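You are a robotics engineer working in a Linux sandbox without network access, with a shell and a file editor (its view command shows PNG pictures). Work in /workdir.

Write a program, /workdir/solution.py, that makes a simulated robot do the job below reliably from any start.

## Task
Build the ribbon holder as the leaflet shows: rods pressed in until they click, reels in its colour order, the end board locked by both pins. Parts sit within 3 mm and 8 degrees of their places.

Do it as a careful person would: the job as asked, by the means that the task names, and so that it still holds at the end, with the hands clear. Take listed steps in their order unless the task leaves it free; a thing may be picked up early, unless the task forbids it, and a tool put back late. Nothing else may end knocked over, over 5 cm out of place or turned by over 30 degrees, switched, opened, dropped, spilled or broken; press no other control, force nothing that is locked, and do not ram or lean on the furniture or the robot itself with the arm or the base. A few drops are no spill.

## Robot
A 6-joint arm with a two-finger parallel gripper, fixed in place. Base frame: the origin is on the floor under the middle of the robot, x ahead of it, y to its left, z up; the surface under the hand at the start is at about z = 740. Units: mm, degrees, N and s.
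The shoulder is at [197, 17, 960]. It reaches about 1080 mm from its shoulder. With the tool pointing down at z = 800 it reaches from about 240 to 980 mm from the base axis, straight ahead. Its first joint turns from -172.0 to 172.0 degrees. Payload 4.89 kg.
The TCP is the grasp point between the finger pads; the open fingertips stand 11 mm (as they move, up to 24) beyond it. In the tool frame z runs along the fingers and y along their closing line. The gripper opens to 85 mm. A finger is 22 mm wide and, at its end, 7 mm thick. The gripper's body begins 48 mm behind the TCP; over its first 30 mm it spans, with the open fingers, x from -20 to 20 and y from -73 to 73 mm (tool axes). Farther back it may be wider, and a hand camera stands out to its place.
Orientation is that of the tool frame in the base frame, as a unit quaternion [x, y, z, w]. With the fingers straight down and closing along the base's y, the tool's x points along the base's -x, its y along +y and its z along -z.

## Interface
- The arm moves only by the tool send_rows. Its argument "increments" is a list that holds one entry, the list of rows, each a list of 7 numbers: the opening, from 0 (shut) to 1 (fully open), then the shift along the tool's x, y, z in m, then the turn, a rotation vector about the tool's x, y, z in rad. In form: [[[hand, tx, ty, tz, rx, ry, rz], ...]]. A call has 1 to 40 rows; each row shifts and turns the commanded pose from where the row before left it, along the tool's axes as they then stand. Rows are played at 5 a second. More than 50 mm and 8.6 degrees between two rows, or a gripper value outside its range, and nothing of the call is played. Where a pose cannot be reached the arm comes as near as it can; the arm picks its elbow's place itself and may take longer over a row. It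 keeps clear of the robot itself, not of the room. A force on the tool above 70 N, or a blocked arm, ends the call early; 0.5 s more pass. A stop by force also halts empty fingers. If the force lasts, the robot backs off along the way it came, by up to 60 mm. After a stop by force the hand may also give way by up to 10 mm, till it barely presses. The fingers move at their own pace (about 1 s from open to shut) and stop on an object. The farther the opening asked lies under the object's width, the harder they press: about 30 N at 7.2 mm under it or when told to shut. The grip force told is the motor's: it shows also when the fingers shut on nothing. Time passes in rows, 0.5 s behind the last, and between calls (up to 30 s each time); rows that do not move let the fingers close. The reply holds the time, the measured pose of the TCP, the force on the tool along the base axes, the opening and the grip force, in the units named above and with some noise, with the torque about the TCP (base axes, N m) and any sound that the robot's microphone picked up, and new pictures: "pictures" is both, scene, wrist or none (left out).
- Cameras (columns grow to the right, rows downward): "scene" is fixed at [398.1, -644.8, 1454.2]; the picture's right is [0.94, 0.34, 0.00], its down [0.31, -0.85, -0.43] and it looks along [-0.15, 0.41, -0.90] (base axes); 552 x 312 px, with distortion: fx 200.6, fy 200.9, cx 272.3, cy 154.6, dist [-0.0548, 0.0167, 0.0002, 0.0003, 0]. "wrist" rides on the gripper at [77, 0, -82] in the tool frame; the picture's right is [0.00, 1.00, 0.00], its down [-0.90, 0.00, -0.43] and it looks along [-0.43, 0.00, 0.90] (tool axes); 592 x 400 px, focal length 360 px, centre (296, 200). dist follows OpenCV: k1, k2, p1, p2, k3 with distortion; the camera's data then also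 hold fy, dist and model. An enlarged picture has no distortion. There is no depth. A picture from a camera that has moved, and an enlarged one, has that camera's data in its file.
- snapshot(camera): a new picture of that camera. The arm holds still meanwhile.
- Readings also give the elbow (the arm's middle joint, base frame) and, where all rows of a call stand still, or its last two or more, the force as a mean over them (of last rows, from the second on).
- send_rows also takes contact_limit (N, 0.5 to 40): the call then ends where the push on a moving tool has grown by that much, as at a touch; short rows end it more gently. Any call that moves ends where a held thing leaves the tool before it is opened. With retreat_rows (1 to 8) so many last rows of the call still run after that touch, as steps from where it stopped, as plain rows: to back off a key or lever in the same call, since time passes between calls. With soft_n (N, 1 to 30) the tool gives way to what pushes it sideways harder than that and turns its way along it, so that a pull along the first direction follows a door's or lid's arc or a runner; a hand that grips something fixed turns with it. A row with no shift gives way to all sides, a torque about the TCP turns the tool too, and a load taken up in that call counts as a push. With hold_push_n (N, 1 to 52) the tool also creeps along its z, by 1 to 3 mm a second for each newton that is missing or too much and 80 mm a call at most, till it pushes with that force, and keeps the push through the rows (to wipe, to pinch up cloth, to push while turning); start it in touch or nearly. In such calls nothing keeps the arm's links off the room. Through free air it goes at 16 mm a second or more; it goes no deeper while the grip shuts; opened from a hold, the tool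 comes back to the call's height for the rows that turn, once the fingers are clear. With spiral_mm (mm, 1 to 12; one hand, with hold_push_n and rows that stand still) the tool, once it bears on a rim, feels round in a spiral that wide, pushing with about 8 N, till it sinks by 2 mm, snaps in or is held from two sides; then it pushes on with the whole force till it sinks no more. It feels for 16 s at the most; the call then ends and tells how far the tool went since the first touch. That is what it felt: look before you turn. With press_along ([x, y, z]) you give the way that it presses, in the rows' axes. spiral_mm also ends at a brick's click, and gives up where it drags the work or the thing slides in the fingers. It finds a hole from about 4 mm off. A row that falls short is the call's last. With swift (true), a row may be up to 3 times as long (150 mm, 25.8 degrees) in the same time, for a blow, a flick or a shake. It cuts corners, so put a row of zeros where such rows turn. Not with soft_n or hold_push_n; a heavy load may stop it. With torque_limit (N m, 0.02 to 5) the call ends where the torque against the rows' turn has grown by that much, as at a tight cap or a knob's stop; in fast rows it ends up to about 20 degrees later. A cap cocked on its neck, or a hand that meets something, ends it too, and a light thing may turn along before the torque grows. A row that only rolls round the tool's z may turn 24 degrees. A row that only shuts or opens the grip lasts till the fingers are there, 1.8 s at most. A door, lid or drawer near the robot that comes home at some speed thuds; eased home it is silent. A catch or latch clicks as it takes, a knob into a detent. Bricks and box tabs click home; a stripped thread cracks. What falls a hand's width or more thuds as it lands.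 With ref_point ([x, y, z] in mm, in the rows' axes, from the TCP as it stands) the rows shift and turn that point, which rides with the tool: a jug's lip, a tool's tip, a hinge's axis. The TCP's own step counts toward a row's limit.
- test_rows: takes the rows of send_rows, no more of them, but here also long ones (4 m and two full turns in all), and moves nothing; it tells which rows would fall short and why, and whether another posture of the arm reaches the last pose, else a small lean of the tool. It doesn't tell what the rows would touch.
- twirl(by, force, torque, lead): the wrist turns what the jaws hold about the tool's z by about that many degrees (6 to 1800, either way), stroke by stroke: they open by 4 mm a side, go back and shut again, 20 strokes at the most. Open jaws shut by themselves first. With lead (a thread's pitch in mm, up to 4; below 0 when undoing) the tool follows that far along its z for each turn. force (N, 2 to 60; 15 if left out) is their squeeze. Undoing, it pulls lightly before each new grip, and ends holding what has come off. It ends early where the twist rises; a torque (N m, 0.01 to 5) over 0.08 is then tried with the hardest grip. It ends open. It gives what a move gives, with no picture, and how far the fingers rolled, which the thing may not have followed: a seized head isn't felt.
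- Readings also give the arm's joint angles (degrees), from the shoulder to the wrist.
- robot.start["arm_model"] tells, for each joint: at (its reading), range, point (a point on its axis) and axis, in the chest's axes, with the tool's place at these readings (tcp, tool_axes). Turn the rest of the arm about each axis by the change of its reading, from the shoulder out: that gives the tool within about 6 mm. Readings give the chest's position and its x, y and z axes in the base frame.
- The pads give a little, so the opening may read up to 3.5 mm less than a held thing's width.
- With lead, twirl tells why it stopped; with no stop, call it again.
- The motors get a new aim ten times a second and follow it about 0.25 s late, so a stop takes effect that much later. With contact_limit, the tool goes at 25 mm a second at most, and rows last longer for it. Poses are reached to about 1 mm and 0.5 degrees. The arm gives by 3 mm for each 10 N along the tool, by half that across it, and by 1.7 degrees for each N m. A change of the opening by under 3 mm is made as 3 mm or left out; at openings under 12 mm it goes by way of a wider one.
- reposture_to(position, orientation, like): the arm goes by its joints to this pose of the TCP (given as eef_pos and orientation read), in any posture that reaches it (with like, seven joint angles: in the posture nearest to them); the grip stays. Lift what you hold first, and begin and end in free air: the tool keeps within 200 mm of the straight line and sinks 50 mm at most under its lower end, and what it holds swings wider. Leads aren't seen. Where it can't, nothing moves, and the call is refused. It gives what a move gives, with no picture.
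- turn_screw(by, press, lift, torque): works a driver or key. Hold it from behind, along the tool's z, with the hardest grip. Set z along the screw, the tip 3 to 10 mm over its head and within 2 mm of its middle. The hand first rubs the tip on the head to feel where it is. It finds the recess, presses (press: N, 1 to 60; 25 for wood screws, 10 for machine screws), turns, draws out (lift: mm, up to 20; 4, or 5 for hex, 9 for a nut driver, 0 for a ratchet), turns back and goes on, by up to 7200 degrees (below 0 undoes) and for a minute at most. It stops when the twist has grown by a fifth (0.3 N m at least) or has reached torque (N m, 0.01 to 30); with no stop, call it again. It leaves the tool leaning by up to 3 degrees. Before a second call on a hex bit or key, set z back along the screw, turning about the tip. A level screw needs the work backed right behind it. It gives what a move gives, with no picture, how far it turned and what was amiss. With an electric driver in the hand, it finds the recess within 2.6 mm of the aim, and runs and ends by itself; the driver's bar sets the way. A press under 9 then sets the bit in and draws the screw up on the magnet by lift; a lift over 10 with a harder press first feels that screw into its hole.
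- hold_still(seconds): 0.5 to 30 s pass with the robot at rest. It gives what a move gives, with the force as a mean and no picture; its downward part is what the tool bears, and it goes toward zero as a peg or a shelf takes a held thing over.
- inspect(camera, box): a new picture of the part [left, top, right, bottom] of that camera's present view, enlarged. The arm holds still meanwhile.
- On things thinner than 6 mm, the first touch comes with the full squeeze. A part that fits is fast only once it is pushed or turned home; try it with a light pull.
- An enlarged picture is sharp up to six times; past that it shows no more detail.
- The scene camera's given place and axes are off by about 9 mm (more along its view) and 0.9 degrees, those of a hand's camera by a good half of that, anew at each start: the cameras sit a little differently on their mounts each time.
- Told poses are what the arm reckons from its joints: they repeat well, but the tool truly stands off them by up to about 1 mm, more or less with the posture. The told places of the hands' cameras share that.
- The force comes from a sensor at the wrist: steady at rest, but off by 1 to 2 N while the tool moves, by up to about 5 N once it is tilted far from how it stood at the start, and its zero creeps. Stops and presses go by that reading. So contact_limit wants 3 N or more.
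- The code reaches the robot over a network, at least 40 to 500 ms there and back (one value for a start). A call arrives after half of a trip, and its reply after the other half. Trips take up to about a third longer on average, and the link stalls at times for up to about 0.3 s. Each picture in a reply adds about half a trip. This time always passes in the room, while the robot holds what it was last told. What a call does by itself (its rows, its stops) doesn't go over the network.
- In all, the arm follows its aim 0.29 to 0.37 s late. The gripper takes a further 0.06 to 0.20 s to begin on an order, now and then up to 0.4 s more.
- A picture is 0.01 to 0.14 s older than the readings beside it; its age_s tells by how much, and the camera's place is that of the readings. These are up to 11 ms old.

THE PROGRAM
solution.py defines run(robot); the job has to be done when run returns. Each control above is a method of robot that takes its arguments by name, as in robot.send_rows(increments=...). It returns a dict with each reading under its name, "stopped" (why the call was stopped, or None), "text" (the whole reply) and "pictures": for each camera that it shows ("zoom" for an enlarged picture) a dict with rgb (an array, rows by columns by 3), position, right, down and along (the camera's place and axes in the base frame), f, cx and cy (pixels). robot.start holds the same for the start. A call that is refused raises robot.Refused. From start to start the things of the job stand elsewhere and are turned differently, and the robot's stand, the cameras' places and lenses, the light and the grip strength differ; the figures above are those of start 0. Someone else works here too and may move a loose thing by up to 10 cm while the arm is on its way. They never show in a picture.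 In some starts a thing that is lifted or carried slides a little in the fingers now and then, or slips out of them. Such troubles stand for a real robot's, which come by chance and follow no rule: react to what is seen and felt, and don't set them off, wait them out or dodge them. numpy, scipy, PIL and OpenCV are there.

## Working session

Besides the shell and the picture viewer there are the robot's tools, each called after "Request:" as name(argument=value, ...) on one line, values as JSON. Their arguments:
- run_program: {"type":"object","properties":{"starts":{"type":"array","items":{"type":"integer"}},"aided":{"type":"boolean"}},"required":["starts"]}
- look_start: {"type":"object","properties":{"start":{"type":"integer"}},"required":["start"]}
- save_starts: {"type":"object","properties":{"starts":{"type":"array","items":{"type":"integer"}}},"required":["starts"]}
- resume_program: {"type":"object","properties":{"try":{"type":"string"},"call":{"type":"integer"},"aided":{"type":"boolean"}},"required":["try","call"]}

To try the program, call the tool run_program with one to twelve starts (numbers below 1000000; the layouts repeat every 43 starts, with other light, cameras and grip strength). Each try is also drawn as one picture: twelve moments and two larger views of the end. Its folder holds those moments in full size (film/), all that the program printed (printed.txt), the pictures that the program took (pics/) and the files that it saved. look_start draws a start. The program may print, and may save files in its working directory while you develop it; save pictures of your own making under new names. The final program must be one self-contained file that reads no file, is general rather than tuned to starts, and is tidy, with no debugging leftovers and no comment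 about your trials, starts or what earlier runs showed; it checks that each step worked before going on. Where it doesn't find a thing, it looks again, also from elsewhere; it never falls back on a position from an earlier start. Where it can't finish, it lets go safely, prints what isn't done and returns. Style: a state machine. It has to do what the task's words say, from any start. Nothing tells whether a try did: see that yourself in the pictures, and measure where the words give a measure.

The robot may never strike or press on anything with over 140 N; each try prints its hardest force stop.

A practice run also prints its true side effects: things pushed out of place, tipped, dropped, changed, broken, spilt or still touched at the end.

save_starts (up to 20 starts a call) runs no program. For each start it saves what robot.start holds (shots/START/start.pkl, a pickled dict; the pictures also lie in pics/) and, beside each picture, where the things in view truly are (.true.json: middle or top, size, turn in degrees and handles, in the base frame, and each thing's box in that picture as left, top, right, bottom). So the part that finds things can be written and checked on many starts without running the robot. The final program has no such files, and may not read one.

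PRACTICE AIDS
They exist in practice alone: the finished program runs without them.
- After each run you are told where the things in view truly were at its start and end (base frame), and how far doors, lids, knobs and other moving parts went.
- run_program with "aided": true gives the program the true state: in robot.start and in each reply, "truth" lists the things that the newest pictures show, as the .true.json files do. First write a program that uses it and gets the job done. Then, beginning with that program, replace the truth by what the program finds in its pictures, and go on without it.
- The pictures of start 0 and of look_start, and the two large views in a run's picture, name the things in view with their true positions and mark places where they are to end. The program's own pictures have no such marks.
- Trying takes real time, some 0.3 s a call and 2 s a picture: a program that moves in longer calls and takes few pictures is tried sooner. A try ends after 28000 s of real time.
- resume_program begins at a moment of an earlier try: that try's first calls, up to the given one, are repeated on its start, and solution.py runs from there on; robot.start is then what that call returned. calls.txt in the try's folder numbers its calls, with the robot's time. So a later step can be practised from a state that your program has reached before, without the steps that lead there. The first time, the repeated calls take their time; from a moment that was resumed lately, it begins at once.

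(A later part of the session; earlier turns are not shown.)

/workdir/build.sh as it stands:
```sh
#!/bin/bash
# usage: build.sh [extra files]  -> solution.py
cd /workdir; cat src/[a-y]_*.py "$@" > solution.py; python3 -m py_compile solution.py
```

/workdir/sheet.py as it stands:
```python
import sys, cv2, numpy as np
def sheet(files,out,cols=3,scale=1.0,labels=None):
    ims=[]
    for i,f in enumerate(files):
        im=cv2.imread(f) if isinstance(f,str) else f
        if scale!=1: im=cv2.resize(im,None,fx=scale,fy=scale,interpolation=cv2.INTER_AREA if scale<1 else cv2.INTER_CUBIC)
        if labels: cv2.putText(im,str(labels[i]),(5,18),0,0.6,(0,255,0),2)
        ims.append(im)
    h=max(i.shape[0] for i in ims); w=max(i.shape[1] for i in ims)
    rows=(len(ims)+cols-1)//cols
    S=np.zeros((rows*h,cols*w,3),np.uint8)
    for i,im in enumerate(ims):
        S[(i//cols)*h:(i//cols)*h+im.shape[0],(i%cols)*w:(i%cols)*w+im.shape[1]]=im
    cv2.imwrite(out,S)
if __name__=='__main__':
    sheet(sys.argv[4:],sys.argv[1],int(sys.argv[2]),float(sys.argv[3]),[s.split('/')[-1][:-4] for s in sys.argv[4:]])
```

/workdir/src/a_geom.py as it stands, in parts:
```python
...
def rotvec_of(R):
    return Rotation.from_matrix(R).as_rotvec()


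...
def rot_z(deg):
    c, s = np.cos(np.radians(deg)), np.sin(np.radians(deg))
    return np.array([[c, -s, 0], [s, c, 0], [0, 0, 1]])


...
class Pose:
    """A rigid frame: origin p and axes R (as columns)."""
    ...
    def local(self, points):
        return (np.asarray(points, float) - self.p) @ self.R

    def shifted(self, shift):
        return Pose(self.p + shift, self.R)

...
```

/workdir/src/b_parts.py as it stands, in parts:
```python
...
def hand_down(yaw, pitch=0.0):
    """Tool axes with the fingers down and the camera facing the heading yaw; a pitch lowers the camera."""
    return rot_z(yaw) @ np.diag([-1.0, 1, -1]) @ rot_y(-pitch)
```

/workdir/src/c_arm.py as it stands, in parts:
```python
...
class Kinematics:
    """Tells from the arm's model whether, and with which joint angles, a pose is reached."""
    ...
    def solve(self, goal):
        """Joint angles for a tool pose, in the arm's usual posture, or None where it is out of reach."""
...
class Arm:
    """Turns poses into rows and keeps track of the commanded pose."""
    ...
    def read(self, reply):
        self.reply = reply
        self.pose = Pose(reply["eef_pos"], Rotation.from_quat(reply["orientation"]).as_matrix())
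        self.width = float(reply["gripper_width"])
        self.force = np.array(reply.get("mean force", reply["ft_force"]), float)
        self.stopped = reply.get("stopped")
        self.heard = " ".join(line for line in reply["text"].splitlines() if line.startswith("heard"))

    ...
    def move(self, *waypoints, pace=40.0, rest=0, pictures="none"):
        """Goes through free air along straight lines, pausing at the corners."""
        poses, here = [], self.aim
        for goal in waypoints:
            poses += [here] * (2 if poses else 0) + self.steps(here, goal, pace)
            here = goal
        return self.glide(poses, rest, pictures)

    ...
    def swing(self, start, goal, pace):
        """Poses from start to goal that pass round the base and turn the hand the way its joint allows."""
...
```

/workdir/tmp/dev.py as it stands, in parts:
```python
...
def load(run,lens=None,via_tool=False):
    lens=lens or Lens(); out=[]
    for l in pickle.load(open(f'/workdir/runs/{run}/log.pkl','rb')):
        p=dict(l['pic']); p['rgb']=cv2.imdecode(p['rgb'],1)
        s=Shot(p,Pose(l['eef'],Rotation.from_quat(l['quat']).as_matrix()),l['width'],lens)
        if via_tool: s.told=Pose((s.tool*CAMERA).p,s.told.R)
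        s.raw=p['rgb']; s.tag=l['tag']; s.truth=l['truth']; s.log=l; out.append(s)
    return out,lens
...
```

```bash
cd /workdir && cat > tmp/v9.py <<'EOF'
exec(open('/workdir/tmp/dev.py').read())
np.set_printoptions(suppress=True,linewidth=150)
for n in range(43):
    st=pickle.load(open(f'/workdir/shots/{n}/start.pkl','rb')); K=Kinematics(st)
    th={}
    for f in glob.glob(f'/workdir/shots/{n}/pics/*.true.json'):
        d=json.load(open(f))
        for t in (d if isinstance(d,list) else d.get('things',d)): th[t['name'],tuple(t['centre'])]=t
    out=[]
    for t in th.values():
        if t['name'] in('end board','locking pin'):
            c=np.array(t['centre'])+(0,0,36)
            qs=[K.solve(Pose(c,hand_down(y,0))) for y in (0,90,180,270)]
            q=[q for q in qs if q is not None]
            if not q: out.append(f"{t['name']} {t['centre']} UNREACH")
            elif q[0][0]<-98 or np.hypot(c[0]-60,c[1])<330: out.append(f"{t['name']} {t['centre']} yaw {t['yaw']} q {q[0][:3].round()}")
    if out: print(n,K.centre,np.round(st['chest position']),out)
EOF
python3 tmp/v9.py
```

```text
0 [60.   0.2  0. ] [ -0.   0. 960.] ['end board [-2.0, -504.0, 791.0] yaw 178.0 q [-112.   18.  121.]']
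1 [60.  0.  0.] [ -0.  -0. 960.] ['locking pin [96.0, -615.0, 761.0] yaw -163.0 q [-99.  32. 103.]', 'end board [114.0, -348.0, 791.0] yaw 165.0 q [-104.   -1.  145.]']
3 [60.2  0.1  0. ] [  0.   0. 960.] ['end board [102.0, -425.0, 791.0] yaw -180.0 q [-103.    9.  133.]']
4 [60.  -0.1  0. ] [ -0.  -0. 960.] ['end board [367.0, 86.0, 791.0] yaw -84.0 q [ -9.  -6. 149.]']
5 [60.   0.1  0. ] [  0.   0. 960.] ['end board [85.0, -402.0, 791.0] yaw -178.0 q [-106.    6.  137.]']
9 [59.8   -0.176  0.   ] [ -0.  -0. 960.] ['end board [378.0, 16.0, 791.0] yaw -97.0 q [-22.  -6. 149.]']
12 [60.2  0.   0. ] [  0.   0. 960.] ['end board [374.0, -38.0, 791.0] yaw -116.0 q [-32.  -7. 150.]']
13 [59.9  0.1  0. ] [ -0.   0. 960.] ['end board [98.0, -436.0, 791.0] yaw -150.0 q [-103.   10.  132.]']
14 [60.1   -0.012  0.   ] [  0.  -0. 960.] ['end board [81.0, -592.0, 791.0] yaw -138.0 q [-101.   27.  107.]']
15 [60.1  0.   0. ] [  0.  -0. 960.] ['locking pin [14.0, -664.0, 766.0] yaw 156.0 q [-106.   37.   94.]', 'end board [-39.0, -576.0, 791.0] yaw 156.0 q [-113.   26.  108.]']
16 [60.   0.2  0. ] [  0.   0. 960.] ['locking pin [30.0, -529.0, 761.0] yaw -92.0 q [-108.   24.  118.]', 'end board [93.0, -412.0, 791.0] yaw -173.0 q [-104.    7.  135.]']
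19 [60.  0.  0.] [ -0.   0. 960.] ['locking pin [112.0, -546.0, 766.0] yaw -170.0 q [-99.  25. 115.]', 'end board [19.0, -504.0, 791.0] yaw -170.0 q [-110.   18.  121.]']
22 [60.1    0.024  0.   ] [  0.  -0. 960.] ['end board [314.0, 190.0, 791.0] yaw -92.0 q [ 12.  -6. 150.]']
23 [60.  0.  0.] [ -0.  -0. 960.] ['end board [81.0, -450.0, 791.0] yaw 157.0 q [-105.   12.  130.]']
24 [59.9    0.224  0.   ] [ -0.   0. 960.] ['end board [331.0, 68.0, 791.0] yaw -104.0 q [-15. -14. 155.]']
25 [60.   0.1  0. ] [  0.   0. 960.] ['end board [111.0, -354.0, 791.0] yaw 161.0 q [-104.   -0.  144.]']
27 [60.  0.  0.] [ -0.  -0. 960.] ['end board [92.0, -431.0, 791.0] yaw 173.0 q [-104.   10.  133.]']
29 [60.     0.024  0.   ] [ -0.  -0. 960.] ['end board [321.0, 84.0, 791.0] yaw -87.0 q [-11. -15. 155.]']
30 [59.9  0.   0. ] [ -0.   0. 960.] ['locking pin [63.0, -653.0, 761.0] yaw 71.0 q [-102.   36.   96.]', 'end board [-2.0, -432.0, 791.0] yaw 175.0 q [-116.   10.  132.]']
31 [60.  0.  0.] [  0.   0. 960.] ['end board [78.0, -420.0, 791.0] yaw -169.0 q [-106.    8.  134.]']
32 [60.  0.  0.] [ -0.  -0. 960.] ['locking pin [104.0, -614.0, 766.0] yaw -179.0 q [-98.  32. 103.]', 'end board [19.0, -557.0, 791.0] yaw -179.0 q [-108.   23.  112.]']
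33 [59.9  0.   0. ] [ -0.   0. 960.] ['end board [30.0, -477.0, 791.0] yaw -179.0 q [-110.   15.  126.]']
34 [60.1  0.   0. ] [  0.  -0. 960.] ['end board [116.0, -457.0, 791.0] yaw 165.0 q [-100.   13.  128.]']
36 [60.  0.  0.] [ -0.   0. 960.] ['end board [52.0, -502.0, 791.0] yaw -179.0 q [-106.   17.  122.]']
37 [60.1  0.   0. ] [  0.   0. 960.] ['end board [331.0, 183.0, 791.0] yaw -99.0 q [ 10.  -5. 148.]']
38 [60.2  0.3  0. ] [  0.   0. 960.] ['end board [332.0, 168.0, 791.0] yaw -98.0 q [  7.  -6. 149.]']
39 [60.3  0.1  0. ] [  0.   0. 960.] ['locking pin [93.0, -575.0, 766.0] yaw -164.0 q [-100.   28.  110.]', 'end board [-4.0, -542.0, 791.0] yaw -164.0 q [-111.   22.  114.]']
40 [60.1  0.   0. ] [  0.   0. 960.] ['end board [106.0, -364.0, 791.0] yaw 178.0 q [-104.    1.  142.]']
41 [60.1  0.1  0. ] [  0.   0. 960.] ['end board [109.0, -422.0, 791.0] yaw 179.0 q [-102.    9.  134.]']
```

```bash
cd /workdir && cat > tmp/t.py <<'EOF'

def run(robot):
    arm=Arm(robot)
    def test(poses):
        rows=[];here=arm.aim
        for pose in poses:
            rows.append([float(v) for v in np.r_[1,here.local(pose.p)/1000,rotvec_of(here.R.T@pose.R)]]); here=pose
        r=robot.test_rows(increments=[rows]); return r['would fall short']
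    for (x,y,yaw) in ((-2,-432,175),(-39,-576,156),(-2,-504,178),(114,-348,165),(85,-402,-178)):
        for flip in (90,-90):
            out=[]
            for pitch in (-45,-30,-15,0,15,30,45):
                R=hand_down(yaw+flip,pitch); g=Pose((x,y,832),R); up=g.shifted((0,0,60))
                q=arm.kinematics.solve(g)
                r=test(arm.swing(arm.aim,up,100)[-30:]+[g,g])
                out.append(f"{pitch}:{None if q is None else q[:3].round().astype(int).tolist()} {'ok' if not r else 'X'}")
            print(x,y,flip,' '.join(out))
    print(r)
    for y in (-350,-450,-550,-650,-750):
      out=[]
      for z in (780,850,950,1050):
        last=None
        for x in range(140,-240,-15):
            g=Pose((x,y,z),hand_down(0,0))
            if test(arm.swing(arm.aim,g,100)[-30:]+[g]): break
            last=(x,arm.kinematics.solve(g))
        out.append(f'z{z} {None if last is None else (last[0],None if last[1] is None else last[1][:3].round().astype(int).tolist())}')
      print(y,*out)
EOF
./build.sh tmp/t.py
```

```text
(no output)
```

Request:
run_program(starts=[0], aided=true)

```text
start 0: the program crashed; ended at 0 s after 1 calls; force stops 0; side effects: none; picture: runs/012_start0/film.png
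truly, at the start (base frame, mm): locking pin middle [241.0, -489.0, 761.0], turned -150.0 degrees; locking pin middle [248.0, -654.0, 761.0], turned -146.0 degrees; end board middle [-2.0, -504.0, 791.0], turned 178.0 degrees; red ribbon reel middle [672.0, -581.0, 776.0], turned 63.0 degrees; yellow ribbon reel middle [605.0, -464.0, 776.0], turned 63.0 degrees; green ribbon reel middle [729.0, -601.0, 776.0], turned 63.0 degrees; blue ribbon reel middle [673.0, -488.0, 776.0], turned 63.0 degrees; purple ribbon reel middle [557.0, -541.0, 776.0], turned 63.0 degrees; orange ribbon reel middle [741.0, -512.0, 776.0], turned 63.0 degrees; pink ribbon reel middle [616.0, -562.0, 776.0], turned 63.0 degrees; holder rod middle [98.0, -453.0, 771.0], turned -4.0 degrees; holder rod middle [96.0, -505.0, 771.0], turned -4.0 degrees; rod rest middle [70.0, -506.0, 755.0], turned 178.0 degrees; ribbon holder leaflet middle [289.0, -874.0, 873.0], turned 179.0 degrees
truly, at the end (base frame, mm): locking pin middle [241.0, -489.0, 761.0], turned -150.0 degrees; locking pin middle [248.0, -654.0, 761.0], turned -146.0 degrees; end board middle [-2.0, -504.0, 791.0], turned 178.0 degrees; red ribbon reel middle [672.0, -581.0, 776.0], turned 63.0 degrees; yellow ribbon reel middle [605.0, -464.0, 776.0], turned 63.0 degrees; green ribbon reel middle [729.0, -601.0, 776.0], turned 63.0 degrees; blue ribbon reel middle [673.0, -488.0, 776.0], turned 63.0 degrees; purple ribbon reel middle [557.0, -541.0, 776.0], turned 63.0 degrees; orange ribbon reel middle [741.0, -512.0, 776.0], turned 63.0 degrees; pink ribbon reel middle [616.0, -562.0, 776.0], turned 63.0 degrees; holder rod middle [98.0, -453.0, 771.0], turned -4.0 degrees; holder rod middle [96.0, -505.0, 771.0],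 turned -4.0 degrees; rod rest middle [70.0, -506.0, 755.0], turned 178.0 degrees; ribbon holder leaflet middle [289.0, -874.0, 873.0], turned 179.0 degrees
Traceback (most recent call last):
  File "solution.py", line 924, in run
    r=test(arm.swing(arm.aim,up,100)[-30:]+[g,g])
  File "solution.py", line 917, in test
    r=robot.test_rows(increments=[rows]); return r['would fall short']
                                                 ~^^^^^^^^^^^^^^^^^^^^
KeyError: 'would fall short'
```

```bash
cd /workdir && sed -i "s/return r\['would fall short'\]/return r.get('would fall short')/" tmp/t.py && ./build.sh tmp/t.py
```

```text
(no output)
```

Request:
run_program(starts=[0], aided=true)

```text
start 0: the program ran to its end; ended at 38 s after 324 calls; force stops 0; side effects: none; picture: runs/013_start0/film.png
truly, at the start (base frame, mm): locking pin middle [241.0, -489.0, 761.0], turned -150.0 degrees; locking pin middle [248.0, -654.0, 761.0], turned -146.0 degrees; end board middle [-2.0, -504.0, 791.0], turned 178.0 degrees; red ribbon reel middle [672.0, -581.0, 776.0], turned 63.0 degrees; yellow ribbon reel middle [605.0, -464.0, 776.0], turned 63.0 degrees; green ribbon reel middle [729.0, -601.0, 776.0], turned 63.0 degrees; blue ribbon reel middle [673.0, -488.0, 776.0], turned 63.0 degrees; purple ribbon reel middle [557.0, -541.0, 776.0], turned 63.0 degrees; orange ribbon reel middle [741.0, -512.0, 776.0], turned 63.0 degrees; pink ribbon reel middle [616.0, -562.0, 776.0], turned 63.0 degrees; holder rod middle [98.0, -453.0, 771.0], turned -4.0 degrees; holder rod middle [96.0, -505.0, 771.0], turned -4.0 degrees; rod rest middle [70.0, -506.0, 755.0], turned 178.0 degrees; ribbon holder leaflet middle [289.0, -874.0, 873.0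], turned 179.0 degrees
truly, at the end (base frame, mm): locking pin middle [241.0, -489.0, 761.0], turned -150.0 degrees; locking pin middle [248.0, -654.0, 761.0], turned -146.0 degrees; end board middle [-2.0, -504.0, 791.0], turned 178.0 degrees; red ribbon reel middle [672.0, -581.0, 776.0], turned 63.0 degrees; yellow ribbon reel middle [605.0, -464.0, 776.0], turned 63.0 degrees; green ribbon reel middle [729.0, -601.0, 776.0], turned 63.0 degrees; blue ribbon reel middle [673.0, -488.0, 776.0], turned 63.0 degrees; purple ribbon reel middle [557.0, -541.0, 776.0], turned 63.0 degrees; orange ribbon reel middle [741.0, -512.0, 776.0], turned 63.0 degrees; pink ribbon reel middle [616.0, -562.0, 776.0], turned 63.0 degrees; holder rod middle [98.0, -453.0, 771.0], turned -4.0 degrees; holder rod middle [96.0, -505.0, 771.0], turned -4.0 degrees; rod rest middle [70.0, -506.0, 755.0], turned 178.0 degrees; ribbon holder leaflet middle [289.0, -874.0, 873.0], turned 179.0 degrees
-2 -432 90 -45:[-110, 31, 99] ok -30:[-111, 23, 110] X -15:[-113, 15, 121] ok 0:[-116, 9, 132] X 15:[-120, 8, 142] X 30:[-124, 13, 152] X 45:[-130, 30, 159] X
-2 -432 -90 -45:[-130, 30, 159] X -30:[-124, 13, 152] X -15:[-120, 8, 142] X 0:[-116, 9, 132] X 15:[-113, 15, 121] ok 30:[-111, 23, 110] X 45:[-110, 31, 99] ok
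-39 -576 90 -45:[-113, 48, 68] ok -30:[-113, 39, 82] ok -15:[-113, 31, 95] X 0:[-113, 26, 108] X 15:[-113, 24, 119] X 30:[-113, 26, 127] X 45:[-113, 34, 133] X
-39 -576 -90 -45:None X -30:None X -15:None X 0:None X 15:None X 30:None X 45:None X
-2 -504 90 -45:[-107, 39, 85] ok -30:[-108, 30, 97] ok -15:[-110, 23, 109] X 0:[-112, 18, 121] X 15:[-115, 15, 131] X 30:[-119, 19, 141] X 45:[-123, 30, 147] X
-2 -504 -90 -45:[-123, 30, 147] X -30:[-119, 19, 141] X -15:[-115, 15, 131] X 0:[-112, 18, 121] X 15:[-110, 23, 109] X 30:[-108, 30, 97] ok 45:[-107, 39, 85] ok
114 -348 90 -45:[-104, 21, 115] ok -30:[-104, 12, 124] ok -15:[-104, 4, 134] ok 0:[-104, -2, 144] ok 15:[-103, -3, 154] ok 30:None X 45:None X
114 -348 -90 -45:None X -30:None X -15:None X 0:None X 15:None X 30:None X 45:None X
85 -402 90 -45:[-100, 28, 105] ok -30:[-102, 19, 115] ok -15:[-103, 11, 126] ok 0:[-106, 5, 137] ok 15:[-109, 4, 148] X 30:[-114, 10, 157] X 45:None X
85 -402 -90 -45:None X -30:[-114, 10, 157] X -15:[-109, 4, 148] X 0:[-106, 5, 137] ok 15:[-103, 11, 126] ok 30:[-102, 19, 115] ok 45:None X
row 12, 13, 14, 15, 16 (row 12: joint 6 at its end (1 is at the shoulder); short by 16.0 mm and 7.0 degrees; another posture of the arm reaches the last pose)
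-350 z780 (110, [-104, 9, 147]) z850 (95, [-107, -5, 143]) z950 (95, [-107, -17, 134]) z1050 (95, [-107, -22, 121])
-450 z780 (35, [-110, 19, 132]) z850 (5, [-114, 9, 128]) z950 (20, [-112, -1, 121]) z1050 (35, [-110, -7, 110])
-550 z780 (5, [-110, 28, 115]) z850 (20, [-108, 20, 113]) z950 (-40, [-114, 13, 105]) z1050 (-40, [-114, 8, 95])
-650 z780 (-85, [-114, 39, 94]) z850 (-55, [-112, 32, 93]) z950 (-25, [-109, 25, 88]) z1050 (-10, [-108, 21, 78])
-750 z780 (-220, [-120, 54, 64]) z850 (-175, [-117, 48, 65]) z950 (-145, [-115, 42, 61]) z1050 (-130, [-114, 39, 50])
```

```bash
cd /workdir && cat > tmp/t.py <<'EOF'

def run(robot):
    import re
    arm=Arm(robot); K=arm.kinematics
    def test(poses):
        rows=[];here=arm.aim
        for pose in poses:
            rows.append([float(v) for v in np.r_[1,here.local(pose.p)/1000,rotvec_of(here.R.T@pose.R)]]); here=pose
        r=robot.test_rows(increments=[rows]); return r.get('would fall short')
    for r,z in ((440,832),(500,832),(580,832),(500,900),(500,1000),(650,800),(350,850)):
        poses=[]
        for a in np.arange(-80,-120,-1.):
            poses.append(Pose(K.centre+rot_z(a)@(r,0,z),hand_down(a+60)))
        t=test(poses)
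        j=[K.solve(p) for p in poses]
        rows=[int(v) for v in re.findall(r'\d+',t.split('(')[0])] if t else []
        print(r,z,j[0][:3].round(),'short at j1',[round(j[k-1][0]) for k in rows],t and t[t.index('('):][:200])
    arm.move(Pose((60,-500,1000),hand_down(0)),pictures='scene'); print(arm.reply['joint angles'])
    robot.inspect(camera='scene',box=[100,0,330,130])
EOF
./build.sh tmp/t.py
```

```text
(no output)
```

Request:
run_program(starts=[0], aided=true)

```text
start 0: the program ran to its end; ended at 3 s after 9 calls; force stops 0; side effects: none; picture: runs/014_start0/film.png
truly, at the start (base frame, mm): locking pin middle [241.0, -489.0, 761.0], turned -150.0 degrees; locking pin middle [248.0, -654.0, 761.0], turned -146.0 degrees; end board middle [-2.0, -504.0, 791.0], turned 178.0 degrees; red ribbon reel middle [672.0, -581.0, 776.0], turned 63.0 degrees; yellow ribbon reel middle [605.0, -464.0, 776.0], turned 63.0 degrees; green ribbon reel middle [729.0, -601.0, 776.0], turned 63.0 degrees; blue ribbon reel middle [673.0, -488.0, 776.0], turned 63.0 degrees; purple ribbon reel middle [557.0, -541.0, 776.0], turned 63.0 degrees; orange ribbon reel middle [741.0, -512.0, 776.0], turned 63.0 degrees; pink ribbon reel middle [616.0, -562.0, 776.0], turned 63.0 degrees; holder rod middle [98.0, -453.0, 771.0], turned -4.0 degrees; holder rod middle [96.0, -505.0, 771.0], turned -4.0 degrees; rod rest middle [70.0, -506.0, 755.0], turned 178.0 degrees; ribbon holder leaflet middle [289.0, -874.0, 873.0], turned 179.0 degrees
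truly, at the end (base frame, mm): locking pin middle [241.0, -489.0, 761.0], turned -150.0 degrees; locking pin middle [248.0, -654.0, 761.0], turned -146.0 degrees; end board middle [-2.0, -504.0, 791.0], turned 178.0 degrees; red ribbon reel middle [672.0, -581.0, 776.0], turned 63.0 degrees; yellow ribbon reel middle [605.0, -464.0, 776.0], turned 63.0 degrees; green ribbon reel middle [729.0, -601.0, 776.0], turned 63.0 degrees; blue ribbon reel middle [673.0, -488.0, 776.0], turned 63.0 degrees; purple ribbon reel middle [557.0, -541.0, 776.0], turned 63.0 degrees; orange ribbon reel middle [741.0, -512.0, 776.0], turned 63.0 degrees; pink ribbon reel middle [616.0, -562.0, 776.0], turned 63.0 degrees; holder rod middle [98.0, -453.0, 771.0], turned -4.0 degrees; holder rod middle [96.0, -505.0, 771.0], turned -4.0 degrees; rod rest middle [70.0, -506.0, 755.0], turned 178.0 degrees; pom-pom packet middle [-205.0, -495.0, 749.0], turned -102.0 degrees
440 832 [-98.  10. 131.] short at j1 [-115, -116, -117, -118, -119, -120, -121, -122, -123, -124, -125, -126, -127, -128, -129, -130, -131, -132, -133, -134, -135, -136, -137] (row 18: the arm would meet the robot's body; short by 9.0 mm and 1.0 degrees; no clear posture reaches the last pose from here)
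500 832 [-96.  17. 122.] short at j1 [-113, -114, -115, -116, -117, -118, -119, -120, -121, -122, -123, -124, -125, -126, -127, -128, -129, -130, -131, -132, -133, -134, -135] (row 18: the arm would meet the robot's body; short by 9.0 mm and 1.0 degrees; no clear posture reaches the last pose from here)
580 832 [-93.  25. 109.] short at j1 [-110, -111, -112, -113, -114, -115, -116, -117, -118, -119, -120, -121, -122, -123, -124, -125, -126, -127, -128, -129, -130, -131, -132] (row 18: the arm would meet the robot's body; short by 11.0 mm and 1.0 degrees; no clear posture reaches the last pose from here)
500 900 [-96.   9. 118.] short at j1 [-116, -117, -118, -119, -120, -121, -122, -123, -124, -125, -126, -127, -128, -129, -130, -131, -132, -133, -134, -135] (row 21: the arm would meet the robot's body; short by 9.0 mm and 1.0 degrees; no clear posture reaches the last pose from here)
500 1000 [-96.   2. 109.] short at j1 [-116, -117, -118, -119, -120, -121, -122, -123, -124, -125, -126, -127, -128, -129, -130, -131, -132, -133, -134, -135] (row 21: the arm would meet the robot's body; short by 8.0 mm and 1.0 degrees; no clear posture reaches the last pose from here)
650 800 [-92.  35.  97.] short at j1 [-114, -115, -116, -117, -118, -119, -120, -121, -122, -123, -124, -125, -126, -127, -128, -129, -130, -131] (row 23: the arm would meet the robot's body; short by 4.0 mm and 0.0 degrees; no clear posture reaches the last pose from here; it does with the tool turned by [29.0, -7.0, 0.0] degrees about the bas
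350 850 [-103.   -5.  143.] short at j1 [-108, -109, -110, -111, -112, -113, -114, -115, -116, -117, -118, -119, -120, -121, -122, -123, -124, -125, -126, -127, -128, -129, -130, -131, -132, -133, -134, -135, -136, -137, -138, -139, -140, -141, -142] (row 6: the arm would meet the robot's body; short by 5.0 mm and 1.0 degrees; no clear posture reaches the last pose from here)
[-105.7, 2.2, 0.0, 109.1, 111.3, 89.8, -105.7]
```

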